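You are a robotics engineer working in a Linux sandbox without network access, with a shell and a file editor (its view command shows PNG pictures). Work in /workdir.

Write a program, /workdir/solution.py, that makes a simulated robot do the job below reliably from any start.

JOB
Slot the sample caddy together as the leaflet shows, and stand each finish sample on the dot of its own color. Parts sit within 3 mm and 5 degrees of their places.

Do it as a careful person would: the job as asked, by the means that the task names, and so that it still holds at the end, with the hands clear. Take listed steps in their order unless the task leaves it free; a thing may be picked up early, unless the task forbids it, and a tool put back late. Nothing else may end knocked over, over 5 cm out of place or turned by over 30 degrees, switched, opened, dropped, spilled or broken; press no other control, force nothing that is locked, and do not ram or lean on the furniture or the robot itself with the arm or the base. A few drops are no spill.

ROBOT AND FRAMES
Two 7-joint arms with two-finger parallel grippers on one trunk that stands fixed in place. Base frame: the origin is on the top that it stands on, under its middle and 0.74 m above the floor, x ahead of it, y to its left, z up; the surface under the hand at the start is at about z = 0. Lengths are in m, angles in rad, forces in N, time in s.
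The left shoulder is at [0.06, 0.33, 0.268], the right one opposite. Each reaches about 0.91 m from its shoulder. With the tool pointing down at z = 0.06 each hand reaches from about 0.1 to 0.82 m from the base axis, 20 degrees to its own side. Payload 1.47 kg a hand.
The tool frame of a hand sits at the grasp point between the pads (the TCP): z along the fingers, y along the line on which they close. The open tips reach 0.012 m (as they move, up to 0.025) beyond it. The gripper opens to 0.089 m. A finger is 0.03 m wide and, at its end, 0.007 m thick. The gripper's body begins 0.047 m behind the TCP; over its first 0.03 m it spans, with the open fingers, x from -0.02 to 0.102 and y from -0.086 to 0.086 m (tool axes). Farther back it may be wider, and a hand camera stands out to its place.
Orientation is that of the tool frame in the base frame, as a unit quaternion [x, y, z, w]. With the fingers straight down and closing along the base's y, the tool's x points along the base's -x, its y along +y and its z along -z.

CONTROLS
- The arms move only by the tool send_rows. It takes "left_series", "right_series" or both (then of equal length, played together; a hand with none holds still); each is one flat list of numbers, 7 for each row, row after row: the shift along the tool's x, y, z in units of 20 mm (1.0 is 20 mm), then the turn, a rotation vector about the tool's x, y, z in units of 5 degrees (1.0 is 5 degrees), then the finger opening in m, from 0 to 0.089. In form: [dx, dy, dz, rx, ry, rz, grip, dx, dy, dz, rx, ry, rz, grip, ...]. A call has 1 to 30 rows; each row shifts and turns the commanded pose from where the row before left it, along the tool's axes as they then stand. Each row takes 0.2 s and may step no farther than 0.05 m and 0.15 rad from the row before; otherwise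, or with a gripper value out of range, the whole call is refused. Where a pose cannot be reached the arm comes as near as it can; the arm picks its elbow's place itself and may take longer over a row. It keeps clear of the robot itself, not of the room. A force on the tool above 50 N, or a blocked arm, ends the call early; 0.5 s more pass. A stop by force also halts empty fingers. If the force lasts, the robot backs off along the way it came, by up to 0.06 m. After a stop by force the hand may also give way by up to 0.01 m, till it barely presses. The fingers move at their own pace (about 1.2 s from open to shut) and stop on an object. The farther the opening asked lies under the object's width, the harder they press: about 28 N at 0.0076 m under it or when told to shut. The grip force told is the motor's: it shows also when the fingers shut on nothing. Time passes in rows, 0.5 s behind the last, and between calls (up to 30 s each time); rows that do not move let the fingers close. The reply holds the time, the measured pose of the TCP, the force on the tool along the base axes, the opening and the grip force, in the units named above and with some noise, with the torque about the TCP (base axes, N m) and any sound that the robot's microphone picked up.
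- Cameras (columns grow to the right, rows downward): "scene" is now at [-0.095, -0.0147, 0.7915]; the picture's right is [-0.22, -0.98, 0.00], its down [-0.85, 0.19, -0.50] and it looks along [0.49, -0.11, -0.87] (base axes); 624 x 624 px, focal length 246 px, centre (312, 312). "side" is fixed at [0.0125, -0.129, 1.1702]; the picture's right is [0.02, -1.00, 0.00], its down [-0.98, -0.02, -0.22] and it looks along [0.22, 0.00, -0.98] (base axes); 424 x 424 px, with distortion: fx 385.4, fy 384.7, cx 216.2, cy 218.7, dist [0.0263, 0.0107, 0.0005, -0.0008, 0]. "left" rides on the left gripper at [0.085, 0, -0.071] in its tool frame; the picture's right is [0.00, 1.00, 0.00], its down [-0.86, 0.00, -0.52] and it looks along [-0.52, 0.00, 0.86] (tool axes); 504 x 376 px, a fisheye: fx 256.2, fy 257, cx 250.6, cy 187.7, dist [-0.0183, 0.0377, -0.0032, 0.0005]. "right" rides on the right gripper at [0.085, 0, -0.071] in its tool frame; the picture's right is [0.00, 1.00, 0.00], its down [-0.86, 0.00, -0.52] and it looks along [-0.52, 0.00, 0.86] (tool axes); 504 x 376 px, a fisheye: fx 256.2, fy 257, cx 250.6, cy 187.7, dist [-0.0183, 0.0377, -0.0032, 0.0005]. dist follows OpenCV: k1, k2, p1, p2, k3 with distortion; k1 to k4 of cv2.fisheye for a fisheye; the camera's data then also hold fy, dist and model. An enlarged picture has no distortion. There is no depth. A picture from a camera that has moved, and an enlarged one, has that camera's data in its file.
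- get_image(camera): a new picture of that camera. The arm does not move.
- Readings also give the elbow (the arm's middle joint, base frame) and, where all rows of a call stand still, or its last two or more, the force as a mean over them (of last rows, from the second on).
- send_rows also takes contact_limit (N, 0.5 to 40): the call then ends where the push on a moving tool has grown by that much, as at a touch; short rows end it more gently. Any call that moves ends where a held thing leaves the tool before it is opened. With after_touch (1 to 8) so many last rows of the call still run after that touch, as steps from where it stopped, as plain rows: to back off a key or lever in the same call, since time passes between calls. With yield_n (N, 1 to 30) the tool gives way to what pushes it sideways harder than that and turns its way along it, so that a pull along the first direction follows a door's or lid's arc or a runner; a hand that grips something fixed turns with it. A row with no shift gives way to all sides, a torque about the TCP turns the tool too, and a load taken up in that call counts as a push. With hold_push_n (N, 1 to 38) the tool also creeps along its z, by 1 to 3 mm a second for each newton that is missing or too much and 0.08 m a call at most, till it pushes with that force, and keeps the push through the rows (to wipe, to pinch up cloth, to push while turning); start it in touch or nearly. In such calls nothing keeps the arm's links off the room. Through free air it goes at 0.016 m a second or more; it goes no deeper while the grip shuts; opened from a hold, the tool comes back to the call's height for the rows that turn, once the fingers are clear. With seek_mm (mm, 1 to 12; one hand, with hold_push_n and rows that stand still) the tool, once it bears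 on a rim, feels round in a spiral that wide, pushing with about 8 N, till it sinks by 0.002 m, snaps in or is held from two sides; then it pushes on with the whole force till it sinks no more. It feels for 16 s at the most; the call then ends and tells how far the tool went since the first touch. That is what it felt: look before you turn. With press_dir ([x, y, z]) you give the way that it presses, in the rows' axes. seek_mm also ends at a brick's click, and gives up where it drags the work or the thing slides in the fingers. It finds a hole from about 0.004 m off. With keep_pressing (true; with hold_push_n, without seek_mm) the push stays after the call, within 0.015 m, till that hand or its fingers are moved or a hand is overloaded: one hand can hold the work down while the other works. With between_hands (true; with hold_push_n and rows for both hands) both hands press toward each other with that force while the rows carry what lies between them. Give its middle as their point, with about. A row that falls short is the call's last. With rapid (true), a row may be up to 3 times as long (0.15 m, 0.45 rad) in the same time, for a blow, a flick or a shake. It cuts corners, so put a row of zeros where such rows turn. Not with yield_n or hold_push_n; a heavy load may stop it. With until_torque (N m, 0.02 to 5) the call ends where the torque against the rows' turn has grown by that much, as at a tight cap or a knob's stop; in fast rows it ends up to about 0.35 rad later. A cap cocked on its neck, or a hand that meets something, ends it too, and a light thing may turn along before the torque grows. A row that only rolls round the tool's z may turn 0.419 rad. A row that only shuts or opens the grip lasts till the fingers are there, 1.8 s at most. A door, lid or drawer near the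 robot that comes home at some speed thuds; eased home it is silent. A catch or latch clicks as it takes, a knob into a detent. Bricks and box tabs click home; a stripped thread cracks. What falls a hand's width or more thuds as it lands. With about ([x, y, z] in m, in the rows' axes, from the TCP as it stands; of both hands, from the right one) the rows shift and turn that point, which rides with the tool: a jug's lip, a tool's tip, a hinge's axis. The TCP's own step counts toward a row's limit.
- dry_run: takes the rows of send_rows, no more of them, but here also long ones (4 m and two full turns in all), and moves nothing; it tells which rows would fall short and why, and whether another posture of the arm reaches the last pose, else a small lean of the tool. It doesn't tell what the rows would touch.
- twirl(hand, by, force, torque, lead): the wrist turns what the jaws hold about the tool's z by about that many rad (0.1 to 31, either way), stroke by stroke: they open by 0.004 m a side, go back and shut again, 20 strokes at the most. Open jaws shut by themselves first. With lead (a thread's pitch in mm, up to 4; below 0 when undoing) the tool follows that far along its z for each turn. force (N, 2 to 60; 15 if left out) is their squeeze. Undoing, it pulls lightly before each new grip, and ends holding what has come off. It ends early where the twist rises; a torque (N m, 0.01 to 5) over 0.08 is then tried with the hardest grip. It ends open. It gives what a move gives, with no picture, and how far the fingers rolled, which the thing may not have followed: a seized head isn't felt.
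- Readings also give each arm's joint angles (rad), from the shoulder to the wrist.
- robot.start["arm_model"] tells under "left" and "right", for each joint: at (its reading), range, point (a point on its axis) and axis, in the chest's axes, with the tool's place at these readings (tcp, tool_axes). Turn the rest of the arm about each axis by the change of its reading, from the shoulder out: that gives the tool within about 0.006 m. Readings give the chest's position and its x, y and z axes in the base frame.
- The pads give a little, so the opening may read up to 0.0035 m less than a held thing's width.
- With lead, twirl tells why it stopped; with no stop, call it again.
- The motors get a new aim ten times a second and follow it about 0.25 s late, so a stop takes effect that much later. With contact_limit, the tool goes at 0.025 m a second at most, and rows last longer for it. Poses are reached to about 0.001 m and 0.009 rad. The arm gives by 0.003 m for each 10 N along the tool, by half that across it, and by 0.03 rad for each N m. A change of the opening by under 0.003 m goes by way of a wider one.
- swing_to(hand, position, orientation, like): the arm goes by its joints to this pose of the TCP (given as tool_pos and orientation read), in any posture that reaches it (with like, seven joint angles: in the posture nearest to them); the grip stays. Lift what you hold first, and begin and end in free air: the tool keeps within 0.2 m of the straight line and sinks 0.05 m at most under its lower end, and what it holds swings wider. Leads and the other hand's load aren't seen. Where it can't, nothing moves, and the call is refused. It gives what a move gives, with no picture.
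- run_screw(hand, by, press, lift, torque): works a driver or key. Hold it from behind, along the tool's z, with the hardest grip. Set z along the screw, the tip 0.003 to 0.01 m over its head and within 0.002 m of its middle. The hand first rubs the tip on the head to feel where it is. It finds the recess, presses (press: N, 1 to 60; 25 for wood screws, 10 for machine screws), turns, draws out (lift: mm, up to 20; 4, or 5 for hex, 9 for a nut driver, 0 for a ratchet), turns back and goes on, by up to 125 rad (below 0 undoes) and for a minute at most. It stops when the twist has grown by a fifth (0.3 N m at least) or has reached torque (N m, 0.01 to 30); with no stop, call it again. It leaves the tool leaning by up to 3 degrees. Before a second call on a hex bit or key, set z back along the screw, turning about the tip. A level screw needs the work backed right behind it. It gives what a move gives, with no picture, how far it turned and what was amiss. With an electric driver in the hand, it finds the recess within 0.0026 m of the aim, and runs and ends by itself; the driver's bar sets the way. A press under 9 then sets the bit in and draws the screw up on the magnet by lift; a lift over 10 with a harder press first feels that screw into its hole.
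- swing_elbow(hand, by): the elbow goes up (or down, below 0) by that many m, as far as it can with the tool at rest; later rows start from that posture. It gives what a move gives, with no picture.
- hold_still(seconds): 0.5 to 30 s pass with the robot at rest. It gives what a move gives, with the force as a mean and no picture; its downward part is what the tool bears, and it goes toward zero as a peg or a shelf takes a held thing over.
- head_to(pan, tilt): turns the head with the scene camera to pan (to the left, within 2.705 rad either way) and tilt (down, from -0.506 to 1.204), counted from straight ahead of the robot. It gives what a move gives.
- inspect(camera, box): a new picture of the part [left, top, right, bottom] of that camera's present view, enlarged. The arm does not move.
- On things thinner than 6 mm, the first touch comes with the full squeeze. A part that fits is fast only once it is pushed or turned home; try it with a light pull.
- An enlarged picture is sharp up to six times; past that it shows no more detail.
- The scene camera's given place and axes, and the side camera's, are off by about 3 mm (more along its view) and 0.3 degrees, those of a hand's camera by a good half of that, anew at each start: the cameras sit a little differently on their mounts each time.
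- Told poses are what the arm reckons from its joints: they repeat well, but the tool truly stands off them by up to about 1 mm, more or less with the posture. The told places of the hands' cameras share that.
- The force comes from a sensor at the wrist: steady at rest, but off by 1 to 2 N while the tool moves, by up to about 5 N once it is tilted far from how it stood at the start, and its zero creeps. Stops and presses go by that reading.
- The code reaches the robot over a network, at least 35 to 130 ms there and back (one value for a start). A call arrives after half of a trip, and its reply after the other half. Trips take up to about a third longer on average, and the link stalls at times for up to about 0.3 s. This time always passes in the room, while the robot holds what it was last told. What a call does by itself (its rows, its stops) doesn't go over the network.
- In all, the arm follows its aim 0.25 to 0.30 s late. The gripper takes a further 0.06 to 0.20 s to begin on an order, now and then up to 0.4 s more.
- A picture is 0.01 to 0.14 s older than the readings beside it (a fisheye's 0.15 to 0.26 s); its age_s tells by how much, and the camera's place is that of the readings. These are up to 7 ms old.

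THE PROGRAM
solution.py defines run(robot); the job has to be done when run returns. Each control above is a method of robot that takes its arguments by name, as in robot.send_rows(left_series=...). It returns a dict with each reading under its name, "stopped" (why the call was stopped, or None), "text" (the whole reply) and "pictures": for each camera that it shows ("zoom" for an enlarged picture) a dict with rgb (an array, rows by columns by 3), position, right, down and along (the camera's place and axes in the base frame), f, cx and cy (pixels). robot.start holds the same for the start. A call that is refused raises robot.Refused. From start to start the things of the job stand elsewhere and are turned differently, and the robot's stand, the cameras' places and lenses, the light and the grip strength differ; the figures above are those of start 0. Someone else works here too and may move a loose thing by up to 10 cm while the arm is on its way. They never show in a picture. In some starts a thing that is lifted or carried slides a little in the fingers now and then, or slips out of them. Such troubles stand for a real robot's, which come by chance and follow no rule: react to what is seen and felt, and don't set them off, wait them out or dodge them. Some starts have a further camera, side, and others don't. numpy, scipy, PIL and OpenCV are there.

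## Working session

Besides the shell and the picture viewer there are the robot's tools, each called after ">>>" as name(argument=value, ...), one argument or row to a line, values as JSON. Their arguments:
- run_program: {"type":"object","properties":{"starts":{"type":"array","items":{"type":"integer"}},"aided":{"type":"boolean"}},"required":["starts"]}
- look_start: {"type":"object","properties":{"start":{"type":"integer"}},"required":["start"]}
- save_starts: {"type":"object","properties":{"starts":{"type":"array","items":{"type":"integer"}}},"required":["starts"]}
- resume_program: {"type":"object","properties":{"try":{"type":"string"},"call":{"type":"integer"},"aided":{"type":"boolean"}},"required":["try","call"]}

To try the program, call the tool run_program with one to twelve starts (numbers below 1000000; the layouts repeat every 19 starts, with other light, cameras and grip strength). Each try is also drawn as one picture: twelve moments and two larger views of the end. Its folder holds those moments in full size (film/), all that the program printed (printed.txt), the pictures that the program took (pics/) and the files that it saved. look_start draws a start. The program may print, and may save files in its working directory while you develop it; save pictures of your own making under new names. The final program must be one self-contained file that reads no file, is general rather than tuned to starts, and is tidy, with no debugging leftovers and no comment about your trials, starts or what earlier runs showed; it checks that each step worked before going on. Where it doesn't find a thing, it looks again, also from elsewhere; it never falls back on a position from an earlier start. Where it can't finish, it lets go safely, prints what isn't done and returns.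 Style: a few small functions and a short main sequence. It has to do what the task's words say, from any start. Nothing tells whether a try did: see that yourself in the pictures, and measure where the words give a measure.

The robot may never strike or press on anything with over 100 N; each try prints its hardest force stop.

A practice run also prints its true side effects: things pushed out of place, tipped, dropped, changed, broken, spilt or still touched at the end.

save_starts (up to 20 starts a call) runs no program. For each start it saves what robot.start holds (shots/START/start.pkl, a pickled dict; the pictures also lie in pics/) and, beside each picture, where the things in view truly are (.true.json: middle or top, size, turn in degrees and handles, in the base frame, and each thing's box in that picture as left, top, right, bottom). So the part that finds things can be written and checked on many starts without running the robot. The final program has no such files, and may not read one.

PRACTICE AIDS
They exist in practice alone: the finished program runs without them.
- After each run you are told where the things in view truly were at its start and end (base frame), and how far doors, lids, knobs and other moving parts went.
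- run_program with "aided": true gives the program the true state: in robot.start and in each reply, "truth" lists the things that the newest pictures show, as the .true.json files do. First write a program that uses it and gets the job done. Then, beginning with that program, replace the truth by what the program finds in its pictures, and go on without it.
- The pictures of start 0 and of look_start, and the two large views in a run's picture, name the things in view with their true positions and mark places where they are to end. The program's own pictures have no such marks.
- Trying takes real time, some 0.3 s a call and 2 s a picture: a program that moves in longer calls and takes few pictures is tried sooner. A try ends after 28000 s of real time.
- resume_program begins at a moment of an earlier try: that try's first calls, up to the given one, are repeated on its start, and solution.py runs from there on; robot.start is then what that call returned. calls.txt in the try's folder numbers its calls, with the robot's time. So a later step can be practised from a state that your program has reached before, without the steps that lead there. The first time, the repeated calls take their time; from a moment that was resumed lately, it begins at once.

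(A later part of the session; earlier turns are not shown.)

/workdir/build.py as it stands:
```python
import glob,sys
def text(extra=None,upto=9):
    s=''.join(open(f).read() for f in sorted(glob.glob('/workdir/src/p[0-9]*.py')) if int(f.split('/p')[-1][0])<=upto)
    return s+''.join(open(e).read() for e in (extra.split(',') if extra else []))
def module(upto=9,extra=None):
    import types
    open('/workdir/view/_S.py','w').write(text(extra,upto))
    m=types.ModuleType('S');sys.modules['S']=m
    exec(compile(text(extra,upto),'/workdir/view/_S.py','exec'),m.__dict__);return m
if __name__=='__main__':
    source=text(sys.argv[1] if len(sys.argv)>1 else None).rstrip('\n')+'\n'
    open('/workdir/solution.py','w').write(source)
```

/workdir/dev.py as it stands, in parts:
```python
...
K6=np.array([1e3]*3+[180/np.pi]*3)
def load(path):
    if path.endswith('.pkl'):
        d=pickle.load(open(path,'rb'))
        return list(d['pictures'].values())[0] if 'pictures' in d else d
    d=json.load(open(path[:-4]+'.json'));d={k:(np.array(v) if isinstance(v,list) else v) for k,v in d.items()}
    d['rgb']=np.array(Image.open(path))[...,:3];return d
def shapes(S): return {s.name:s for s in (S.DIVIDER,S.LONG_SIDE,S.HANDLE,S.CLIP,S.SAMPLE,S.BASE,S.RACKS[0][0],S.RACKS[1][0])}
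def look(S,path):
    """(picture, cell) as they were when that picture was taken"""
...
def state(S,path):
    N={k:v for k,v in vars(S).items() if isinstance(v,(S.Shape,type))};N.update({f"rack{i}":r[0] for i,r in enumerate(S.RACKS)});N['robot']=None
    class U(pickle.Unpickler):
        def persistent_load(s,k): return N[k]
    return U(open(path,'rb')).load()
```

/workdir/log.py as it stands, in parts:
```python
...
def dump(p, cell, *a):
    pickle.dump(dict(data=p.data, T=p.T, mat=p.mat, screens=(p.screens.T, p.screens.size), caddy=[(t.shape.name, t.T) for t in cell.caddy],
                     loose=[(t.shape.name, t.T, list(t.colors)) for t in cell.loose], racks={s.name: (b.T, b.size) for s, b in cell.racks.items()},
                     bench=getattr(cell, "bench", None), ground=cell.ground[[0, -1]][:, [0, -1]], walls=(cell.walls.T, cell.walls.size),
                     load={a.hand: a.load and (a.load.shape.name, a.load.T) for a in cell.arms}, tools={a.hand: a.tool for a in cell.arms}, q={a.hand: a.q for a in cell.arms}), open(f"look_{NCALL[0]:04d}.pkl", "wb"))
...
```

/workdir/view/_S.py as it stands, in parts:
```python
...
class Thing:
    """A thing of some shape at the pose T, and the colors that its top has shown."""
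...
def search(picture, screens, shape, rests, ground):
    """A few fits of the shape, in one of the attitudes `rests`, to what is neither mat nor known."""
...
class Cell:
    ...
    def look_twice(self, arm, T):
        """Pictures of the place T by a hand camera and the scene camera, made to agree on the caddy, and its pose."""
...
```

```bash
cd /workdir && cat src/p3_arm.py log.py dev.py lg.sh ev.sh
```

```text
# ---------------------------------------------------------------- an arm: its model and its moves

# The right arm's links with all joints at zero, from the shoulder: link, from, to, radius (mm).
LINKS = [(0, (0, 0, -258), (0, 0, -258), 66), (0, (-68, 0, -228), (-68, 0, -228), 28),
         (0, (0, 0, -210), (0, 0, -110), 52),
         (1, (0, 0, -55), (0, 0, -55), 52), (1, (0, -5, 0), (0, 30, 0), 55),
         (2, (0, 90, 0), (0, 80, 80), 53), (2, (0, 40, 120), (0, 0, 160), 53),
         (3, (0, 0, 205), (52, 15, 293), 53), (3, (52, -30, 293), (52, -30, 293), 51),
         (4, (52, -80, 293), (-25, -80, 370), 51), (4, (-25, -40, 370), (-25, -40, 370), 51),
         (4, (-25, 0, 370), (-25, 0, 465), 49), (5, (-25, -20, 505), (-25, -60, 570), 42),
         (5, (-25, -55, 605), (-25, -50, 636), 42), (6, (-25, 0, 636), (-101, 0, 625), 47),
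         (6, (-101, 0, 665), (-101, 0, 705), 44)]
BODY = (boxes((-26, 26, -52, 52, -85, -47), (-33, 33, -52, 52, -125, -85), radius=8)
        + boxes((-38, 38, -50, 50, -160, -115), radius=20) + boxes((-57, -30, -14, 14, -121, -82)))
CAMERA = boxes((74, 111, -14, 14, -99, -65), (55, 80, -7, 7, -114, -88), (30, 55, -7, 7, -130, -104))
POST = (boxes((-50, 50, -50, 50, -30, 40), radius=30) + boxes((-35, 35, -30, 30, 0, 80), (-145, 78, -29, 29, 70, 112))
        + boxes((-27, 27, -18, 18, 0, 660)).at(pose(-0.017, 0, 0.1, ry=-13 * DEG))
        + boxes((-200, -125, -40, 40, 700, 860)))
WRAPS = np.arange(7) % 2 == 0


def tip_reach(opening):
    """How far the finger tips reach past the tool point."""
    return np.interp(opening, [0.024, 0.045, 0.060, 0.089], [0.025, 0.024, 0.022, 0.012])


def fingers(opening):
    pad, tip = opening / MM / 2, tip_reach(opening) / MM
    out, back = (np.interp(opening, [0.006, 0.024, 0.045, 0.060, 0.089], values)
                 for values in ([57, 65, 73, 79, 87], [-34, -38, -44, -50, -60]))
    middle = (pad + 16 + out) / 2
    rows = np.array([(-15.5, 15.5, pad, pad + 7, tip - 9, tip), (-15.5, 15.5, pad, pad + 13, tip - 42, tip - 9),
                     (-15, 15, pad, pad + 21, -55, tip - 42), (-9, 9, pad, middle, -70, tip - 46),
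                     (-8, 8, middle, out, back - 38, (tip - 46 + back) / 2)])
    return boxes(*rows, *rows * [1, 1, -1, -1, 1, 1])


def shortest_path(postures, is_free):
    """The postures, by number, that lead from the first to the second along free joint lines."""
    cost = (norm((postures[:, None] - postures) * [1, 1, 0.8, 0.8, 0.4, 0.5, 0.2], axis=-1) + 0.2) ** 1.1
    checked = set()
    for _ in range(120):
        total, towards = dijkstra(cost, indices=1, return_predecessors=True)
        if np.isinf(total[0]):
            break
        path = [0]
        while path[-1] != 1:
            path.append(towards[path[-1]])
        for i, j in set(zip(path, path[1:])) - checked:
            if not is_free(np.linspace(postures[i], postures[j], 2 + int(cost[i, j] / 0.05))):
                cost[i, j] = cost[j, i] = np.inf
                break
            checked.add((i, j))
        else:
            return path[1:]
    return []


class Arm:
    """One arm: its kinematics, its shape and its commanded pose."""

    def __init__(self, robot, hand):
        self.robot, self.hand = robot, hand
        self.reading, self.load, self.mount, self.dead_ends = robot.start, None, np.eye(4), np.zeros((0, 7))
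        model = robot.start["arm_model"][hand]
        chest = pose(*robot.start["chest position"])
        chest[:3, :3] = np.transpose(robot.start["chest axes"])
        self.limits = np.array(model["range"]).T
        self.set_axes(unit(np.array(model["axis"]) @ chest[:3, :3].T), apply(chest, np.array(model["point"])))
        self.opening, self.aim = self.gap, pose(*self.tool[:3, 3])
        self.aim[:3, :3] = chest[:3, :3] @ Rotation.from_matrix(model["tool_axes"]).inv().as_matrix()
        self.lens = Picture(robot.start["pictures"][hand])
        self.camera = inv(self.aim) @ self.lens.T
        home = self.frames(-np.array(model["at"]))
        self.tool_home = home[7] @ self.aim
        self.set_axes(*self.joint_lines(home))
        side = np.array([1, -1 if hand == "left" else 1, 1])
        parts = [(link, beads(a * side, b * side, radius)) for link, a, b, radius in LINKS]
        self.balls = joined(part for _, part in parts).at(pose(*self.points[0]))
        self.link = np.concatenate([[link] * len(part.size) for link, part in parts])
        self.pool = self.random_postures(4000)
        self.pool_tools = self.tool_at(self.pool)

    # kinematics

    def set_axes(self, axes, points):
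        self.axes, self.points, self.twists = axes, points, np.zeros((7, 4, 4))
        self.twists[:, :3, :3] = np.cross(np.eye(3), axes[:, None])
        self.twists[:, :3, 3] = np.cross(points, axes)

    def frames(self, q):
        """How each link has moved at the joint angles q."""
        angle = q[..., None, None]
        turns = np.eye(4) + np.sin(angle) * self.twists + (1 - np.cos(angle)) * (self.twists @ self.twists)
        start = np.broadcast_to(np.eye(4), q.shape[:-1] + (4, 4))
        return np.stack(list(itertools.accumulate(np.moveaxis(turns, -3, 0), np.matmul, initial=start)), -3)

    def joint_lines(self, frames):
        axes, points = (np.einsum("...kij,kj->...ki", frames[..., :7, :3, :3], v) for v in (self.axes, self.points))
        return axes, points + frames[..., :7, :3, 3]

    def tool_at(self, q):
        return self.frames(q)[..., 7, :, :] @ self.tool_home

    def solve(self, targets, q, steps):
        """Step the postures q toward the tool poses by the least joint motion; also tell which arrived."""
        for _ in range(steps):
            frames = self.frames(q)
            tool, (axes, points) = frames[:, 7] @ self.tool_home, self.joint_lines(frames)
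            jacobian = np.concatenate([np.cross(axes, tool[:, None, :3, 3] - points), axes], -1)
            error = np.c_[(targets - tool)[..., :3, 3], vector(targets @ inv(tool))[:, 3:]]
            change = (jacobian @ np.linalg.solve(jacobian.mT @ jacobian + 1e-4 * np.eye(6), error[..., None]))[..., 0]
            q = q + change / np.maximum(1, abs(change).max(1, keepdims=True) / 0.6)
        return q, norm(error, axis=1) < 0.002

    def random_postures(self, count):
        """Postures with the elbow up and the tool about downward."""
        q = RANDOM.uniform([-2.6, -1.3, -1.3, 0.7, -0.6, -0.5, -3], [2.9, 1.1, 1.3, 2.9, 0.6, 0.5, 3], (count, 7))
        q[:, 5] += np.pi - q[:, 1] - q[:, 3]
        return q.clip(*self.limits)

    def hand_boxes(self, opening, load=None):
        """The gripper, and what it holds, in the tool's frame."""
        return BODY + CAMERA + fingers(opening) + (load.boxes if load else boxes())

    def arm_boxes(self, q):
        return Boxes(self.frames(q)[..., self.link, :, :] @ self.balls.T, self.balls.size)

    def boxes_at(self, q, loaded=True):
        return self.arm_boxes(q) + self.hand_boxes(self.gap, self.load if loaded else None).at(self.tool_at(q))

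    def sight(self, q):
        """A stand-in for the picture that the hand camera would take in the posture q."""
        picture = copy.copy(self.lens)
        picture.T = self.tool_at(q) @ self.camera
        return picture

    def clearance(self, q, hand, obstacles):
        """For each posture, how far the arm is from the obstacles, and it and its hand from itself."""
        balls = self.arm_boxes(q)
        far_end = balls[self.link > 4] + hand.at(self.tool_at(q))
        return np.minimum(balls[self.link > 1].gap(obstacles), far_end.gap(balls[self.link < 3].grown(0.006)))

    # planning

    def postures_for(self, paths, hand, obstacles, seeds=10):
        """For each path of tool poses, the best posture to start it from, and its cost (inf for none)."""
        distance = apart(paths[:, :1], self.pool_tools) + RANDOM.uniform(0, 0.12, (len(paths), len(self.pool)))
        q = self.pool[np.argsort(distance, 1)[:, :seeds]]
        q[:, 0] = self.q
        targets = np.repeat(paths, seeds, 0)
        q, good = self.solve(targets[:, 0], q.reshape(-1, 7), 14)
        track = [np.where(WRAPS, (q + np.pi) % (2 * np.pi) - np.pi, q)]
        for step in range(1, paths.shape[1]):
            q, arrived = self.solve(targets[:, step], track[-1], 3)
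            track.append(q)
            good &= arrived
        track = np.stack(track, 1)
        slack = np.minimum(track - self.limits[0], self.limits[1] - track).min((1, 2))
        motion = abs(np.diff(track, axis=1)).max(2, initial=0).sum(1)
        good &= (slack > 0.06) & (motion < 0.1 + 7 * apart(targets[:, 0], targets[:, -1]))
        gap = np.zeros(len(track))
        if good.any():
            checked = track[good][:, np.unique(np.linspace(0, paths.shape[1] - 1, 3).astype(int))]
            gap[good] = self.clearance(checked.reshape(-1, 7), hand, obstacles).reshape(len(checked), -1).min(1)
        cost = (0.06 / np.maximum(gap, MM) + 0.2 / np.clip(slack, 0.01, 0.4) + 0.5 * motion
                + 0.3 * abs(track[:, 0, [2, 4]]).sum(1) + 0.1 * norm(track[:, 0] - self.q, axis=1)
                + 100 * (norm(track[:, :1] - self.dead_ends, axis=-1) < 0.5).sum(1))
        cost = np.where(good & (gap > 8 * MM), cost, np.inf).reshape(-1, seeds)
        return track[:, 0].reshape(-1, seeds, 7)[np.arange(len(paths)), cost.argmin(1)], cost.min(1)

    def room_left(self, q, obstacles, height):
        """For each posture, how far the arm and its hand are from the obstacles, and the hand above that height."""
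        hand = self.hand_boxes(self.gap, self.load)
        placed = hand.at(self.tool_at(q))
        return np.min([self.clearance(q, hand, obstacles), placed.gap(obstacles), placed.lowest() - height], 0)

    def route(self, goal, obstacles, height):
        """Postures that lead to the goal along straight joint lines, clear of the obstacles and above that height."""
        def gaps(q):
            return self.room_left(q, obstacles, height)

        ends = np.array([self.q, goal])
        for count, spread, margin in [(400, 0.1, 0.03)] + 4 * [(60, 0.6, 0.03)] + 8 * [(60, 0.4, 0.02)]:
            need = min(margin, gaps(ends).min() - 2 * MM)
            near = ends[0] + RANDOM.choice([0, 0, 0.25, 0.5, 0.75, 1, 1], (count, 1)) * (ends[1] - ends[0])
            near += RANDOM.normal(size=(count, 7)) * RANDOM.uniform(spread, spread + 0.7, (count, 1))
            nodes = np.vstack([near, self.random_postures(count // 4)]).clip(*self.limits + [[0.1], [-0.1]])
            nodes = np.vstack([ends, nodes[gaps(nodes) > margin]])
            if path := shortest_path(nodes, lambda q: gaps(q).min() >= need):
                return nodes[path]
        raise Failed(f"the {self.hand} arm finds no free way")

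    # readings and moves

    @property
    def q(self):
        return np.array(self.reading[f"{self.hand}_joint angles"])

    @property
    def gap(self):
        return self.reading[f"{self.hand}_finger_gap"]

    @property
    def tool(self):
        turn = Rotation.from_quat(self.reading[f"{self.hand}_orientation"]).as_rotvec()
        return pose(*self.reading[f"{self.hand}_tool_pos"], *turn)

    def call(self, control, **arguments):
        try:
            self.reading = getattr(self.robot, control)(**arguments)
        except self.robot.Refused as refusal:
            raise Failed(f"{control} was refused: {refusal}") from None
        return self.reading

    def swing(self, q):
        """Go to the posture q along the straight joint line, in legs that keep the tool's way flat."""
        way = self.tool_at(np.linspace(self.q, q, 11))
        bulge = way[:, :3, 3] - np.linspace(way[0, :3, 3], way[-1, :3, 3], 11)
        if norm(bulge, axis=1).max() > 0.15 or way[:, 2, 3].min() < way[[0, -1], 2, 3].min() - 0.03:
            self.swing((self.q + q) / 2)
            return self.swing(q)
        for _ in range(2):
            self.call("swing_to", hand=self.hand, position=way[-1, :3, 3].tolist(), like=q.tolist(),
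                      orientation=Rotation.from_matrix(way[-1, :3, :3]).as_quat().tolist())
            self.aim = way[-1]
            if self.reading["stopped"] or apart(self.aim, self.tool) > 5 * MM:
                self.aim = self.tool
                raise Failed(f"the {self.hand} arm did not arrive: {self.reading['stopped']}")
            if apart(self.arm_boxes(q).T, self.arm_boxes(self.q).T).max() < 0.01:
                return

    def move(self, *targets, opening=None, step=0.03, **options):
        """Go through the tool poses in straight lines. Returns why the move was stopped, if it was."""
        self.opening = self.opening if opening is None else opening
        rows = []
        for target in targets or [self.aim]:
            change = vector(inv(self.aim) @ target)
            count = int(np.clip(np.ceil(max(norm(change[:3]) / step, norm(change[3:]) / 0.13)), 1, 30 // max(1, len(targets))))
            way = self.aim @ pose(*np.outer(change, np.linspace(0, 1, count + 1)))
            rows += [[*row, self.opening] for row in vector(inv(way[:-1]) @ way[1:]) / np.repeat([0.02, 5 * DEG], 3)]
            self.aim = target
        self.call("send_rows", **{f"{self.hand}_series": np.ravel(rows).tolist()}, **options)
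        if self.reading["stopped"] or apart(self.aim, self.tool) > 3 * MM:
            self.aim = self.tool
        return self.reading["stopped"]

    def press(self, rows, **options):
        """Press straight down with a steady force for some rows, then ease off."""
        if not self.move(*[self.aim] * rows, hold_push_n=10, press_dir=(-self.aim[2, :3]).tolist(), **options):
            self.aim = pose(z=-0.004) @ self.tool
            self.move(pose(z=0.004) @ self.aim)


# ---- development logging
import time, pickle
np.set_printoptions(suppress=True, precision=2, linewidth=220)
K6 = np.array([1e3] * 3 + [180 / np.pi] * 3)
NCALL = [0]
LOG = []
TRUTH = {}
GUARD = 1900
def say(*a):
    LOG.append(f"{time.process_time():.0f} #{NCALL[0]} " + " ".join(str(x) for x in a))
    open("log.txt", "a").write(LOG[-1] + "\n")
class Spy:
    def __init__(s, robot): s.robot, s.start, s.Refused = robot, robot.start, robot.Refused
    def __getattr__(s, name):
        def f(**k):
            try: r = getattr(s.robot, name)(**k)
            except s.Refused as e:
                say("REFUSED (FAILED-like)", name, {a: np.round(b, 3).tolist() if isinstance(b, list) else b for a, b in k.items()}, e); raise
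            NCALL[0] += 1
            if r.get("clock", 0) > GUARD:
                print("GUARD"); summary(); raise SystemExit("guard")
            for t in r.get("truth") or []: TRUTH[t["name"], tuple(t["centre"])] = t
            if name in ("send_rows", "swing_to"):
                h = k.get("hand") or ("left" if "left_series" in k else "right")
                extra = [l for l in r["text"].split("\n") if not l.startswith(("left_", "right_", "left joints", "right joints", "clock", "chest", "head", "truth", "stopped"))]
                say("   ", name, h, r["clock"], np.array(r[h + "_tool_pos"]) * 1e3, "F", r[h + "_ft_force"], "gap", r[h + "_finger_gap"], r[h + "_finger_force"],
                    {a: b for a, b in k.items() if not a.endswith("series") and a not in ("hand", "position", "orientation", "like")} or "", (r["stopped"] or "").replace("the force on the tool changed by as much as was asked; the commanded pose now lies on the row's line, as far along as the tool got", "touch"), " | ".join(extra)[:300])
            elif name in ("get_image", "inspect"): say("    picture", k["camera"])
            return r
        return f
def wrap(owner, name, show):
    old = owner[name] if isinstance(owner, dict) else getattr(owner, name)
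    def new(*a, **k):
        try: out = old(*a, **k)
        except Failed as e:
            say(name, "FAILED", e); raise
        m = show(out, *a, **k)
        if m is not None: say(name, m)
        return out
    if isinstance(owner, dict): owner[name] = new
    else: setattr(owner, name, new)
def fitstr(f): return f"{vector(f.T) * K6} share {f.share:.2f} shown {f.shown:.2f}"
wrap(globals(), "search", lambda f, p, s, shape, *a: f"{shape.name} {fitstr(f[0])}" if f and f[0].share > 0.4 else None)
def dump(p, cell, *a):
    pickle.dump(dict(data=p.data, T=p.T, mat=p.mat, screens=(p.screens.T, p.screens.size), caddy=[(t.shape.name, t.T) for t in cell.caddy],
                     loose=[(t.shape.name, t.T, list(t.colors)) for t in cell.loose], racks={s.name: (b.T, b.size) for s, b in cell.racks.items()},
                     bench=getattr(cell, "bench", None), ground=cell.ground[[0, -1]][:, [0, -1]], walls=(cell.walls.T, cell.walls.size),
                     load={a.hand: a.load and (a.load.shape.name, a.load.T) for a in cell.arms}, tools={a.hand: a.tool for a in cell.arms}, q={a.hand: a.q for a in cell.arms}), open(f"look_{NCALL[0]:04d}.pkl", "wb"))
wrap(Cell, "picture", dump)
wrap(globals(), "is_gone", lambda g, p, s, t: f"{t.shape.name} {t.T[:3, 3] * 1e3}" if g else None)
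wrap(Cell, "calibrate", lambda o, c, a: f"{a.hand} base {vector(c.caddy[0].T) * K6} mount {vector(a.mount) * K6}")
wrap(globals(), "take", lambda o, c, w: None)
_take = take
def take(c, w):
    t = w.thing
    say(f"plan {t.shape.name} at {t.middle * 1e3} tipped {t.tipped} axis {t.T[:3, 2]} arm {w.arm.hand} grip {vector(w.grip.T @ inv(DOWN)) * K6} q {w.posture} cost {w.cost:.0f}", (t.color, np.isfinite(t.colors).all(1).sum()) if t.shape is SAMPLE else "")
    return _take(c, w)
_refine = refine
def refine(views, shape, T, *a):
    f = _refine(views, shape, T, *a)
    import sys
    who = sys._getframe(1).f_code.co_name
    if who not in ("search", "locate"): say("  refine", who, shape.name, fitstr(f), f"close {f.closeness:.2f} moved", vector(inv(T) @ f.T) * K6)
    return f
wrap(globals(), "locate", lambda f, v, shape, poses, *a: f"{shape.name} {fitstr(f)} close {f.closeness:.2f} moved {vector(inv(poses[len(poses) // 2]) @ f.T) * K6}")
wrap(globals(), "line_up", lambda T, c, w, seat: f"tool off home {vector(inv(T) @ w.arm.tool) * K6} lag {vector(inv(w.arm.aim) @ w.arm.tool) * K6}")
wrap(globals(), "lower", lambda ok, w, home: f"off {(w.arm.tool - home)[:3, 3] * 1e3}")
wrap(globals(), "is_seated", lambda ok, *a: f"{ok}" if ok else "no (FAILED-like)")
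wrap(globals(), "put", lambda o, c, w: f"done at {w.thing.middle * 1e3} tipped {w.thing.tipped}")
wrap(globals(), "put_back", lambda *a: "done")
wrap(globals(), "clip_attitude", lambda T, p, s, t: f"{t.T[:3, 2]} -> {T[:3, 2]}")
wrap(globals(), "next_way", lambda w, c, things, seats: None if w.seats is seats else "RELAY FAILED-like")
_between = between_pads
def between_pads(T, nominal):
    import sys
    f, out = sys._getframe(1), _between(T, nominal)
    if f.f_code.co_name == "measure_held" and corners_apart(f.f_locals["shape"], out, nominal) > 3 * MM: say("SLID (FAILED-like)", f.f_locals["shape"].name, vector(inv(nominal) @ out) * K6)
    return out
wrap(Cell, "survey", lambda *a: None)
wrap(Cell, "calibrate_scene", lambda o, c, p: f"{vector(c.scene_mount) * K6}")
wrap(globals(), "prepare", lambda o, c, places: "\n" + "\n".join([f"{t.shape.name} {(vector(t.T) * K6)[[0, 1, 5]]} {t.color if t.shape is SAMPLE else ''}" for t in c.loose] + [f"dot {p.color}" for p in places[11:]]))
NAMED = {k: v for k, v in list(globals().items()) if isinstance(v, Shape) or isinstance(v, type) and v.__module__ == Shape.__module__}
NAMED.update({f"rack{i}": r[0] for i, r in enumerate(RACKS)})
class Packer(pickle.Pickler):
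    def persistent_id(s, o):
        if isinstance(o, Spy): return "robot"
        if isinstance(o, (Shape, type)): return next((k for k, v in NAMED.items() if v is o), None)
class Unpacker(pickle.Unpickler):
    def persistent_load(s, k): return NAMED[k]
_fill = fill
def fill(c, places):
    say("=====", 17 - len(places), places[0].shape.name)
    Packer(open(f"state_{17 - len(places):02d}_{NCALL[0]}.pkl", "wb")).dump((c, places))
    return _fill(c, places)
RESUME = RESUME_CALL = None
_run = run
def run(robot):
    if RESUME:
        global Cell, leaflet_places, prepare
        NAMED["robot"] = Spy(robot)
        cell, places = Unpacker(open(RESUME, "rb")).load()
        NCALL[0] = RESUME_CALL
        cell.rests = STANDING + FALLEN
        for a in cell.arms: a.reading = robot.start; a.aim = a.tool; a.opening = a.gap
        Cell, leaflet_places, prepare = (lambda r: cell), (lambda: places), (lambda *a: None)
    _run(Spy(robot))
    summary()
def summary():
    print("calls", NCALL, "cpu", round(time.process_time()), *[l[:110] for l in LOG if "FAILED" in l and "SLID" not in l][:SHOW], sep="\n")
SHOW = 12
import json,pickle,glob,numpy as np,cv2
from PIL import Image
np.set_printoptions(suppress=True,precision=2,linewidth=200)
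K6=np.array([1e3]*3+[180/np.pi]*3)
def load(path):
    if path.endswith('.pkl'):
        d=pickle.load(open(path,'rb'))
        return list(d['pictures'].values())[0] if 'pictures' in d else d
    d=json.load(open(path[:-4]+'.json'));d={k:(np.array(v) if isinstance(v,list) else v) for k,v in d.items()}
    d['rgb']=np.array(Image.open(path))[...,:3];return d
def shapes(S): return {s.name:s for s in (S.DIVIDER,S.LONG_SIDE,S.HANDLE,S.CLIP,S.SAMPLE,S.BASE,S.RACKS[0][0],S.RACKS[1][0])}
def look(S,path):
    """(picture, cell) as they were when that picture was taken"""
    d=pickle.load(open(path,'rb'));p=S.Picture(d['data']);p.T=d['T'];p.mat=d['mat'];p.screens=S.Boxes(*d['screens'])
    c=S.Cell.__new__(S.Cell);N=shapes(S)
    c.caddy=[S.Thing(N[n],T) for n,T in d['caddy']];c.loose=[S.Thing(N[n],T,col) for n,T,col in d['loose']]
    c.racks={N[n]:S.Boxes(*b) for n,b in d['racks'].items()};c.bench=d['bench'];c.walls=S.Boxes(*d['walls'])
    g=d['ground'];n=int(round(np.linalg.norm(g[1,0]-g[0,0])/0.004))+1;m=int(round(np.linalg.norm(g[0,1]-g[0,0])/0.004))+1
    c.ground=g[0,0]+np.linspace(0,1,n)[:,None,None]*(g[1,0]-g[0,0])+np.linspace(0,1,m)[None,:,None]*(g[0,1]-g[0,0])
    c.d=d
    return p,c
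def overlay(S,pic,items,sc=2):
    im=cv2.resize(np.asarray(pic.data['rgb'],np.uint8),None,fx=sc,fy=sc,interpolation=cv2.INTER_CUBIC)
    im=((im/255.)**0.75*255).astype(np.uint8)
    for shape,T,screens in items:
        e=S.in_view(pic,screens,S.front_edges(pic,shape,T),T)
        if not len(e): continue
        uv,n,s=S.edge_pixels(pic,e,T);px=np.maximum(0.0003*s,2.0);m,st=S.nearest_edges(pic,uv,n,px)
        ok=np.clip(st/0.03-0.7,0,1)/(1+(m/(0.4*px))**2)>0.35
        for (u,v),o in zip(uv*sc-0.5,ok): cv2.circle(im,(int(u*16),int(v*16)),12,(0,255,0) if o else (255,0,0),-1,cv2.LINE_AA,4)
    return im
def sheet(ims,name,cols=2):
    h=max(i.shape[0] for i in ims);w=max(i.shape[1] for i in ims)
    ims=[np.pad(i,((0,h-i.shape[0]),(0,w-i.shape[1]),(0,0))) for i in ims]
    while len(ims)%cols: ims.append(ims[0]*0)
    Image.fromarray(np.vstack([np.hstack(ims[k:k+cols]) for k in range(0,len(ims),cols)])).save(name)
def state(S,path):
    N={k:v for k,v in vars(S).items() if isinstance(v,(S.Shape,type))};N.update({f"rack{i}":r[0] for i,r in enumerate(S.RACKS)});N['robot']=None
    class U(pickle.Unpickler):
        def persistent_load(s,k): return N[k]
    return U(open(path,'rb')).load()
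#!/bin/bash
# lg.sh RUN FROM TO [WIDTH]
L=$(ls -d /workdir/runs/$1*/ | head -1)log.txt
awk -v a=$2 -v b=$3 '{n=substr($2,2)+0; if($2 ~ /^#/ && n>=a && n<=b) print}' $L | grep -v "picture " | sed -e "s/'press_dir': \[[^]]*\]//" -e 's/  */ /g' | cut -d' ' -f2- | cut -c1-${4:-190}
#!/bin/bash
# ev.sh RUN [FROM] : the events of a run from the first trouble on
L=$(ls -d /workdir/runs/$1*/ | head -1)log.txt
grep -E "FAILED|DROPPED| plan |=====|put done|put_back|clip_attitude|is_gone|thud" $L | awk -v a=${2:-0} '{n=substr($2,2)+0; if(n>=a) print}' | sed -e 's/  */ /g' -e 's/ q \[[^]]*\]//' -e 's/(array.*//' | cut -d' ' -f2- | uniq | cut -c1-170
```

```bash
cd /workdir && ./lg.sh 026_start107 170 235 210
```

```text
#170 swing_to left 287.7 [606.4 139.4 780.4] F [0.5, -1.3, 0.1] gap 0.0127 0.0 
#171 swing_to right 290.1 [ 400.2 -227.2 224.8] F [0.8, 0.6, -1.5] gap 0.0127 0.2 
#172 send_rows right 292.4 [ 411.5 -128. 225.3] F [0.9, 0.0, -1.9] gap 0.0241 0.1 
#174 refine track long side [ 329.52 -219.65 5.88 -0.24 0.04 173.96] share 0.98 shown 0.69 close 0.90 moved [-2.76 0. -0.12 0.02 0.16 0.08]
#175 send_rows right 296.2 [ 401.4 -226.5 225.3] F [0.6, 0.4, -1.7] gap 0.0241 0.1 
#176 send_rows right 301.6 [ 403.2 -227.2 107.1] F [0.5, 0.3, -1.2] gap 0.0241 0.0 {'contact_limit': 6} 
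#178 refine track long side [ 329.45 -219.7 5.8 -0.18 0.09 173.91] share 0.99 shown 0.83 close 0.89 moved [ 0.07 0.06 -0.08 0.03 -0.04 -0.05]
#179 send_rows right 305.3 [ 403.7 -227.2 61.6] F [1.0, 0.4, -1.7] gap 0.0241 0.0 {'contact_limit': 6} 
#180 send_rows right 306.8 [ 403.6 -227.2 61.5] F [0.9, 0.1, -1.6] gap 0.006 27.3 
#181 send_rows right 308.7 [ 403.7 -227.3 225.8] F [1.1, 0.6, -2.0] gap 0.006 26.8 
#182 swing_to right 311.2 [380.7 26.6 333.1] F [0.2, -0.1, -1.3] gap 0.006 27.2 
#183 swing_to right 312.6 [305.2 88.8 225.6] F [0.0, -0.1, 1.3] gap 0.006 27.0 
#186 refine track caddy [352.15 9.11 19.81 0.19 0.02 -6.52] share 0.88 shown 0.85 close 0.79 moved [ 1.46 0.36 -0.19 0.18 0.03 0.15]
#186 refine look_twice caddy [352.15 9.11 19.81 0.19 0.02 -6.52] share 0.90 shown 0.70 close 0.70 moved [-0. 0. 0. -0. -0. -0.]
#186 refine track long side [296.56 15.24 170.06 -0.14 0.09 -96.65] share 0.90 shown 0.78 close 0.88 moved [ 0.38 0.88 0.34 -0.22 -0.06 0.13]
#186 refine measure_held long side [296.8 15.56 169.74 -0.02 0.08 -96.56] share 0.80 shown 0.85 close 0.73 moved [ 0.03 1.08 0.02 -0.15 0.02 0.22]
#186 line_up tool off home [ -63.71 -0.01 -135.7 0.03 -0.17 0.04] lag [-0.27 0.05 0.3 -0.04 -0.11 0.15]
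#187 send_rows right 318.7 [305.6 88.7 131.6] F [0.2, 0.2, 1.6] gap 0.006 27.1 {'contact_limit': 6} 
#190 refine track caddy [352.25 9.19 19.8 0.12 0.01 -6.54] share 0.87 shown 0.82 close 0.77 moved [ 0.09 0.08 -0.2 0.12 0.02 -0.01]
#190 locate caddy [352.26 9.19 19.79 0.12 0.01 -6.53] share 0.87 shown 0.82 close 0.77 moved [ 0.1 0.09 -0.21 0.12 0.02 -0.01]
#190 refine look_twice caddy [352.25 9.19 19.8 0.12 0.01 -6.54] share 0.87 shown 0.77 close 0.71 moved [-0. 0. 0. -0. -0. -0.]
#190 refine track long side [296.26 14.94 78.25 -1.12 -0.94 -97.35] share 0.91 shown 0.78 close 0.84 moved [ 0.61 -0.35 2.45 -0.1 -1.28 -0.54]
#190 SLID (FAILED-like) long side [ 0.61 0. 2.45 0. -1.28 0. ]
#190 refine measure_held long side [296.03 14.98 78.25 -1.15 -0.9 -97.47] share 0.79 shown 0.85 close 0.65 moved [-0.01 -0.59 0. -0.15 -0. -0.66]
#190 line_up tool off home [-23.11 0.32 -51.85 0.4 -1.41 0.82] lag [-0.7 0.83 0.42 0.03 -0.17 0.04]
#191 send_rows right 323.5 [305.4 90.7 90.3] F [0.0, 2.2, 0.8] gap 0.006 27.1 {'contact_limit': 8} stopped in row 3 (right hand): touch 
#192 send_rows right 327.2 [305.7 91.2 85.6] F [-1.3, 4.2, 9.3] gap 0.006 27.2 {'hold_push_n': 10, } 
#193 send_rows right 328.0 [305.4 90.1 86.4] F [-0.3, 3.6, 2.3] gap 0.006 27.2 
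#194 send_rows right 345.3 [301.5 85.5 77.3] F [6.2, 1.6, 8.0] gap 0.006 27.1 {'hold_push_n': 10, , 'seek_mm': 3} the right tool went since the first touch: [-0.0042, -0.0049, -0.0081]
#195 send_rows right 346.2 [298.6 84.5 77.7] F [3.1, 1.4, 2.4] gap 0.006 27.1 
#195 lower off [-7.04 -4.43 2.96]
#196 send_rows right 347.2 [296.1 84.4 77.3] F [0.5, 0.0, 2.3] gap 0.0127 0.1 
#197 send_rows right 349.7 [297.2 85.7 197.9] F [0.2, -0.1, 1.9] gap 0.0127 0.1 
#197 put done at [297.61 15.45 45. ] tipped 0
#200 refine track caddy [351.72 8.48 20.16 -0.08 -0.53 -6.96] share 0.38 shown 0.89 close 0.31 moved [-0.45 -0.76 0.16 -0.05 -0.54 -0.42]
#200 locate caddy [348.35 6.29 20.69 -0.28 -0.22 -4.61] share 0.73 shown 0.90 close 0.62 moved [-3.55 -3.32 0.69 -0.27 -0.23 1.92]
#200 refine look_twice caddy [348.35 6.29 20.69 -0.28 -0.22 -4.61] share 0.57 shown 0.81 close 0.50 moved [-0. -0. 0. 0. -0. 0.]
#200 refine track long side [293.77 11.27 21.4 0.62 -0.3 -94.45] share 0.59 shown 0.88 close 0.46 moved [-0.56 0.2 0.93 0.35 0.5 0.16]
#200 locate long side [293.27 8.75 28.48 -1.25 -1.55 -94.46] share 0.67 shown 0.90 close 0.52 moved [ 2.02 -0.07 1.99 0.03 -1.48 0.15]
#201 send_rows right 353.6 [297.8 99.5 225.6] F [0.3, -0.3, 2.4] gap 0.0127 0.0 
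#204 refine track caddy [348.54 5.28 20.6 -0.53 -0.02 -4.66] share 0.77 shown 0.79 close 0.63 moved [ 0.27 -0.99 0.6 -0.53 -0.04 -0.05]
#204 locate caddy [348.54 5.28 20.59 -0.52 -0.02 -4.67] share 0.77 shown 0.79 close 0.63 moved [ 0.27 -0.99 0.59 -0.52 -0.04 -0.06]
#204 refine look_twice caddy [348.54 5.28 20.6 -0.53 -0.02 -4.66] share 0.58 shown 0.89 close 0.51 moved [-0. -0. 0. 0. -0. 0.]
#204 refine track long side [293.56 9.17 20.73 0.38 0.57 -93.88] share 0.41 shown 0.66 close 0.33 moved [ 0.6 -0.11 0.17 -0.18 1.12 0.78]
#204 locate long side [293.27 8.9 28.87 -1.97 -3.43 -95.05] share 0.62 shown 0.78 close 0.56 moved [ 0.97 -0.37 2.31 1.02 -2.83 -0.43]
#204 is_seated no (FAILED-like)
#204 plan long side at [292.94 10.39 53.83] tipped 0 axis [-0.01 0.06 1. ] arm left grip [-64. 0. 47. 0. 0. 0.] q [ 0.89 -0.12 0.13 2.19 0.04 1.01 -0.66] cost 9 
#205 swing_to right 358.0 [ 605.7 -141.2 780.1] F [-0.7, 0.8, -0.6] gap 0.0127 0.0 
#206 swing_to left 361.2 [287.9 -52. 227.3] F [0.8, -0.9, -0.9] gap 0.0127 0.1 
#207 send_rows left 363.5 [386. -60.7 229.1] F [0.8, -1.0, -0.9] gap 0.0241 0.0 
#209 refine track long side [293.21 7.4 28.94 -3.71 1.65 86.25] share 0.57 shown 0.73 close 0.45 moved [-1.5 -0.08 -0.02 -0.44 0.01 1.36]
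#209 locate long side [291.01 10.75 28.89 -3.58 2.04 84.18] share 0.92 shown 0.59 close 0.85 moved [ 1.64 2.41 0.16 -0.06 0.23 -0.7 ]
#210 send_rows left 366.8 [286.3 -51.6 227.4] F [0.3, -0.7, -0.8] gap 0.0241 0.2 
#211 send_rows left 371.5 [284.3 -49.8 125.4] F [0.6, -1.0, -1.0] gap 0.0241 0.1 {'contact_limit': 6} 
#213 refine track long side [290.97 11.34 28.89 -3.11 1.89 83.81] share 0.63 shown 0.76 close 0.63 moved [ 0.58 0.1 0.03 0.23 -0.38 -0.37]
#213 locate long side [291.07 11.52 28.99 -3.14 1.84 83.81] share 0.63 shown 0.76 close 0.62 moved [ 0.77 0.02 0.14 0.19 -0.39 -0.37]
#214 send_rows left 375.6 [283.1 -49.3 79.8] F [0.6, -1.2, -0.8] gap 0.0241 0.0 {'contact_limit': 6} 
#215 send_rows left 377.3 [284.7 -49.3 80.4] F [3.3, -1.2, -0.8] gap 0.006 27.4 
#216 send_rows left 378.9 [283.5 -49.2 227.1] F [0.8, -1.1, -2.2] gap 0.006 27.1 
#217 swing_to left 380.1 [288.7 -54.6 217.4] F [0.2, -1.1, -2.1] gap 0.006 27.0 
#220 refine track caddy [346.97 2.55 20.2 -0.36 -0.03 -3.89] share 0.33 shown 0.79 close 0.26 moved [-1.34 -2.85 0.2 -0.36 -0.05 0.77]
#220 locate caddy [345.26 1.95 20.16 -0.05 0.14 -5.61] share 0.48 shown 0.79 close 0.36 moved [-2.99 -3.59 0.16 -0.06 0.13 -0.94]
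#220 line_up FAILED the caddy is not seen well
#220 put FAILED the caddy is not seen well
#221 swing_to left 389.6 [299. 73.3 217.2] F [0.8, -1.1, -2.4] gap 0.006 27.5 
#224 refine track caddy [347.85 6.98 19.45 0.14 0.16 -3.91] share 0.30 shown 0.80 close 0.24 moved [-0.82 1.64 -0.55 0.13 0.17 0.75]
#224 locate caddy [344.36 1.28 19.68 -0.11 0.1 -5.71] share 0.53 shown 0.78 close 0.47 moved [-3.84 -4.33 -0.32 -0.12 0.09 -1.04]
#224 search caddy [337.9 -61.9 20. 0. 0. -5.79] share 0.54 shown 0.61
#224 line_up FAILED the caddy is not seen well
#224 put FAILED the caddy is not seen well
#225 swing_to left 395.4 [298.1 73.1 217. ] F [0.3, -1.0, -2.0] gap 0.006 27.3 
#228 refine track caddy [347.71 6.93 19.6 0. 0.15 -4.08] share 0.28 shown 0.80 close 0.25 moved [-0.96 1.57 -0.4 -0. 0.15 0.59]
#228 locate caddy [344.37 1.31 19.65 -0.16 0.1 -5.69] share 0.54 shown 0.78 close 0.47 moved [-3.83 -4.3 -0.35 -0.16 0.1 -1.03]
#228 search caddy [337.99 -61.85 20. -0. 0. -5.71] share 0.56 shown 0.61
#228 refine look_twice caddy [337.99 -61.85 20. 0. 0. -5.71] share 0.37 shown 0.80 close 0.36 moved [ 0. -0. 0. 0. 0. 0.]
#228 refine track long side [292.96 11.05 171.29 -0.53 -0.76 -94.91] share 0.43 shown 0.71 close 0.35 moved [-1.33 0.38 2.66 0.28 -0.82 -0.07]
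#228 locate long side [293.08 14.46 174.16 2.7 2.34 -94.93] share 0.89 shown 0.67 close 0.84 moved [-4.73 0.2 5.53 0.2 3.16 -0.11]
#228 SLID (FAILED-like) long side [-4.73 0. 5.53 0. 3.16 0. ]
#228 refine measure_held long side [293.01 14.46 174.16 2.67 2.37 -94.95] share 0.97 shown 0.48 close 0.90 moved [-0. 0.13 -0. 0.16 -0. -0.12]
#228 line_up FAILED the caddy has been moved
#228 put FAILED the caddy has been moved
#229 swing_to left 405.2 [ 276.2 -120.6 216.5] F [0.3, -0.9, -2.1] gap 0.006 27.8 
#232 refine track caddy [338.94 -62.83 20.56 -0. -0.1 -5.46] share 0.38 shown 0.79 close 0.35 moved [ 1.04 -0.89 0.56 0. -0.1 0.25]
#232 locate caddy [338.3 -69.25 20.27 0.04 -0.27 -4.73] share 0.38 shown 0.80 close 0.28 moved [ 1.04 -7.33 0.27 0.06 -0.27 0.98]
#232 search caddy [345.31 1.47 20. 0. -0. -5.45] share 0.50 shown 0.64
#232 line_up FAILED the caddy is not seen well
#232 put FAILED the caddy is not seen well
#233 swing_to left 412.0 [286.6 -51.5 227.4] F [0.5, -0.9, -1.7] gap 0.006 27.0 
#234 send_rows left 418.7 [283.5 -48.9 87.7] F [0.6, -0.3, -1.8] gap 0.006 27.1 {'contact_limit': 6} stopped in row 6 (left hand): touch 
#235 send_rows left 419.8 [283.9 -49.2 87.1] F [1.7, -0.1, -2.8] gap 0.006 27.7 {'contact_limit': 6} stopped in row 1 (left hand): touch 
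```

```bash
cd /workdir && cat > t_x.py <<'E'
import glob,re,numpy as np
np.set_printoptions(suppress=True,precision=2,linewidth=200)
rows=[]
for L in sorted(glob.glob('runs/02[0-6]_start*/log.txt')):
    arm=None;out={}
    for l in open(L):
        if ' plan ' in l: arm=re.search(r'arm (\w+)',l).group(1); 
        m=re.search(r'#(\d+)\s+refine measure_held (short divider|long side|handle panel).*moved \[(.*)\]',l)
        if m: out.setdefault(arm,[]).append((m.group(2)[0],int(m.group(1)),np.array(m.group(3).split(),float)))
    for arm,v in out.items():
        if any(k=='l' for k,_,_ in v):
            print(L.split('/')[1][:13],arm[0],' '.join(f"{k}{x[5]:+.2f}" for k,n,x in v))
E
python3 t_x.py | tail -70
```

```text
021_start72 l s+0.12 s+0.30 s+0.20 s+0.28 s+0.20 s+0.23 s+0.21 s+0.28 l+0.23 l+0.22
021_start72 r l+0.07 l-0.59 h-0.20 h-0.21
021_start73 l s+0.06 s-0.01 s-0.01 s-0.02 s-0.02 s+0.02 s-0.06 s-0.01 l+0.03 l+0.03 l+0.41 l+0.43 h-0.00 h+0.05
021_start74 l s-0.00 s+0.00 s-0.01 s-0.02 s-0.02 s-0.02 s-0.03 s-0.02 l-0.00 l-0.01 l-0.34 l-0.30 h-0.03 h-0.03
021_start75 l s+0.10 s+0.07 s+0.03 s+0.04 s+0.02 s+0.04 s+0.04 s+0.03 l+0.05 l+0.08 l+0.11 l-0.11 h-0.01 h-0.01
021_start76 r s+0.06 s+0.04 s+0.05 s+0.04 s+0.03 s+0.05 s+0.07 s+0.04 l+0.04 l+0.03 l-0.20 l-0.19 h+0.02 h+0.02
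021_start77 r s+0.09 s+0.05 s+0.05 s+0.04 s+0.09 s+0.08 s+0.04 s+0.08 l+0.10 l+0.09 l+0.24 l+0.24 h+0.10 h+0.12
021_start78 l s-0.11 s-0.08 s-0.01 s-0.07 s-0.03 s-0.08 s-0.05 s-0.04 l-0.01 l-0.06 l+0.34 l+0.32 h-0.05 h-0.03
021_start79 l s-0.02 s-0.06 s-0.07 s-0.06 s-0.05 s-0.07 s-0.07 s-0.05 l-0.02 l-0.02 l+0.31 l+0.20 h-0.12 h-0.03
021_start80 l s+0.06 s+0.04 s+0.03 s+0.03 s+0.01 s+0.06 s+0.01 s+0.03 l-0.01 l+0.01 l+0.09 l+0.18 h+0.01 h-0.02
021_start81 l s+0.01 s+0.09 l+0.11 l+0.07 l-0.01 l+0.05 h+0.07 h+0.09
021_start82 l s+0.12 s+0.11 s+0.13 s+0.13 s+0.15 s+0.16 s+0.15 s+0.17 l+0.07 l+0.05 l+0.16 l+0.12 h+0.09 h+0.11
021_start83 l s+0.03 s-0.08 s-0.04 s-0.03 s-0.07 s+0.02 s-0.07 s-0.04 l-0.10 l-0.02 l+0.17 l-0.09 h+0.06 h-0.02
022_start84 l s-0.05 s-0.02 s-0.11 s-0.11 s-0.11 s-0.12 s-0.10 s-0.12 l-0.13 l-0.10 l+0.25 l+0.10 h-0.12 h-0.08
022_start85 l s+0.02 s-0.05 s-0.07 s-0.07 s-0.05 s-0.06 s-0.03 s-0.07 l-0.07 l-0.07 l+0.37 l+0.40 h-0.18 h-0.07
022_start86 r s-0.06 s-0.07 s-0.15 s-0.07 s-0.11 s-0.03 l-0.40 l-0.44 h-0.10 h-0.09
022_start86 l s-0.03 s-0.02 l+0.00 l-0.01
022_start87 l s-0.05 s-0.07 s-0.07 s-0.03 s-0.16 s-0.00 s-0.06 s+0.03 l-0.08 l-0.03 l-0.21 l-0.24 h-0.06 h-0.04
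022_start88 l s+0.04 s+0.02 s+0.01 s+0.03 s+0.02 s+0.00 s+0.02 s+0.03 l-0.00 l+0.01
022_start88 r l+0.05 l+0.01 h+0.03 h+0.08
022_start89 r s+0.13 s+0.14 s+0.09 s+0.12 s+0.08 s+0.15 s+0.08 s+0.11 l+0.15 l+0.13
022_start90 r s+0.01 s-0.02 s-0.02 s+0.02 s+0.01 s+0.01 s-0.05 s-0.02 l-0.03 l-0.04 l+0.11 l-0.02 h-0.05 h-0.01
022_start91 l s-0.05 s-0.10 s-0.10 s-0.09 s-0.09 s-0.10 s-0.12 s-0.10 l-0.08 l-0.11
022_start91 r l-0.65 l-0.54 h-0.04 h-0.01
024_start100 l s+0.17 s+0.08 s+0.06 s+0.03 s+0.07 s+0.09 s+0.05 s+0.11 l+0.05 l+0.02 l-0.58 l-0.49 h+0.06 h+0.09
024_start101 l s+0.14 s+0.14 s+0.16 s+0.15 s+0.11 s+0.14 s+0.09 s+0.12 l+0.13 l+0.12 l+0.05 l-0.01 h+0.15 h+0.13
024_start102 l s-0.20 s-0.21 s-0.23 s-0.18 s-0.19 s-0.20 s-0.21 s-0.21 l-0.19 l-0.21 l+0.25 l+0.08 h-0.19 h-0.28
024_start103 l s-0.10 s-0.08 s-0.12 s-0.04 s-0.09 s-0.12 s-0.09 s-0.09 l-0.16 l-0.15 l-0.31 l-0.14 h-0.12 h-0.11
024_start92 l s+0.06 s+0.06 s+0.04 s+0.06 s+0.04 s+0.07 s+0.01 s+0.06 l+0.00 l+0.04 l-0.32 l-0.40 h+0.07 h+0.06
024_start93 l s+0.10 s+0.16 s+0.12 s+0.12 s+0.10 s+0.11 s+0.09 s+0.14 l+0.16 l+0.13 l+0.29 l+0.22 h+0.15 h+0.15
024_start95 r s-0.04 s-0.03 s-0.05 s-0.02 s-0.04 s-0.01 s-0.04 s+0.03 l-0.02 l-0.01 l+0.06 l-0.05 h+0.01 h-0.03
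024_start96 r s-0.13 s-0.09 s-0.15 s-0.12 s-0.06 s-0.04 s-0.07 s-0.04 l-0.02 l-0.06 l+0.04 l-0.06 h-0.04 h-0.03
024_start97 l s-0.12 s-0.16 s-0.15 s-0.15 s-0.11 s-0.18 s-0.16 s-0.14 l-0.15 l-0.18 l+0.23 l+0.25 h-0.12 h-0.15
024_start98 l s+0.12 s+0.12 s+0.06 s+0.10 s+0.06 s+0.05 s+0.06 s+0.09 l+0.07 l+0.10 l-0.40 l-0.42 h+0.10 h+0.10
024_start99 l s-0.15 s-0.20 s-0.18 s-0.21 s-0.18 s-0.21 s-0.20 s-0.19 l-0.17 l-0.22 l-0.57 l-0.06 h-0.19 h-0.17
025_start104 l s-0.13 s-0.18 s-0.20 s-0.19 s-0.20 s-0.19 s-0.20 s-0.19 l-0.16 l-0.18 l-0.28 l-0.01
025_start105 r s+0.08 s-0.03 s-0.04 s-0.03 s-0.03 s-0.05 l+0.02 l-0.65 h+0.07 h+0.07
025_start105 l s+0.10 s+0.10 l+0.10 l+0.12
025_start106 l s-0.07 s-0.07 s-0.10 s-0.07 s-0.11 s-0.08 s-0.08 s-0.06 l-0.10 l-0.06 l-0.25 l-0.22 h-0.12
025_start107 r s+0.13 s+0.12 s+0.10 s+0.11 s+0.10 s+0.12 l+0.08 l-0.39 h+0.05 h+0.02
025_start107 l s-0.17 s-0.16 l-0.13 l-0.20
026_start101 l s+0.15 s+0.17 s+0.16 s+0.17 s+0.16 s+0.19 s+0.14 s+0.15 l+0.14 l+0.13 l+0.10 l+0.01
026_start102 l s-0.17 s-0.18 s-0.25 s-0.18 s-0.21 s-0.19 s-0.27 s-0.19 l-0.24 l-0.20
026_start106 l s-0.02 s-0.08 s-0.11 s-0.09 s-0.09 s-0.08 s-0.10 s-0.06 l-0.12 l-0.10
026_start107 r s-0.35 s-0.15 s+0.09 s+0.08 s+0.10 s+0.09 l+0.22 l-0.66
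026_start107 l s-0.21 s-0.18 l-0.12 l-0.12 l-0.12
```

```bash
cd /workdir && cat > t_held.py <<'E'
import glob,re,sys,numpy as np,types,pickle
import build,dev
S=build.module()
from dev import K6
inv=np.linalg.inv
def cases(pat,kinds=('long side',)):
    for L in sorted(glob.glob(pat+'/log.txt')):
        arm=None
        for l in open(L):
            if ' plan ' in l: arm=re.search(r'arm (\w+)',l).group(1)
            m=re.search(r'#(\d+)\s+refine measure_held (short divider|long side|handle panel|corner clip|finish sample)',l)
            if m and m.group(2) in kinds: yield L[:-7],int(m.group(1)),arm
def setup(d,n,hand):
    p,c=dev.look(S,f'{d}look_{n-1:04d}.pkl');z,c2=dev.look(S,f'{d}look_{n:04d}.pkl')
    name,T=c.d['load'][hand]
    arm=types.SimpleNamespace(load=S.Thing(dev.shapes(S)[name],T),tool=c.d['tools'][hand])
    c.arms=[arm]
    c.look=lambda a:p;c.zoom=lambda T:z
    pics,base=c.look_twice(arm,arm.tool@arm.load.T)
    return c,arm,pics,base
if __name__=='__main__':
    out=[]
    for d,n,hand in cases('runs/02[1-6]_start*'):
        try: c,arm,pics,base=setup(d,n,hand)
        except Exception as e: print(d,n,repr(e));continue
        st=dev.state(S,sorted(glob.glob(d+'state_*'))[-1])[0]
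        a=[a for a in st.arms if a.hand==hand][0]
        tool=pics[0].T@inv(a.camera@a.mount)
        out.append(dict(d=d,n=n,hand=hand,tool=tool,held=arm.load.T,shape=arm.load.shape.name,zoomT=pics[1].T,base=base))
    pickle.dump(out,open('view/held_long.pkl','wb'));print(len(out))
E
time OMP_NUM_THREADS=1 python3 t_held.py
```

```text
151
real	0m48.872s
user	0m47.242s
sys	0m1.050s
```

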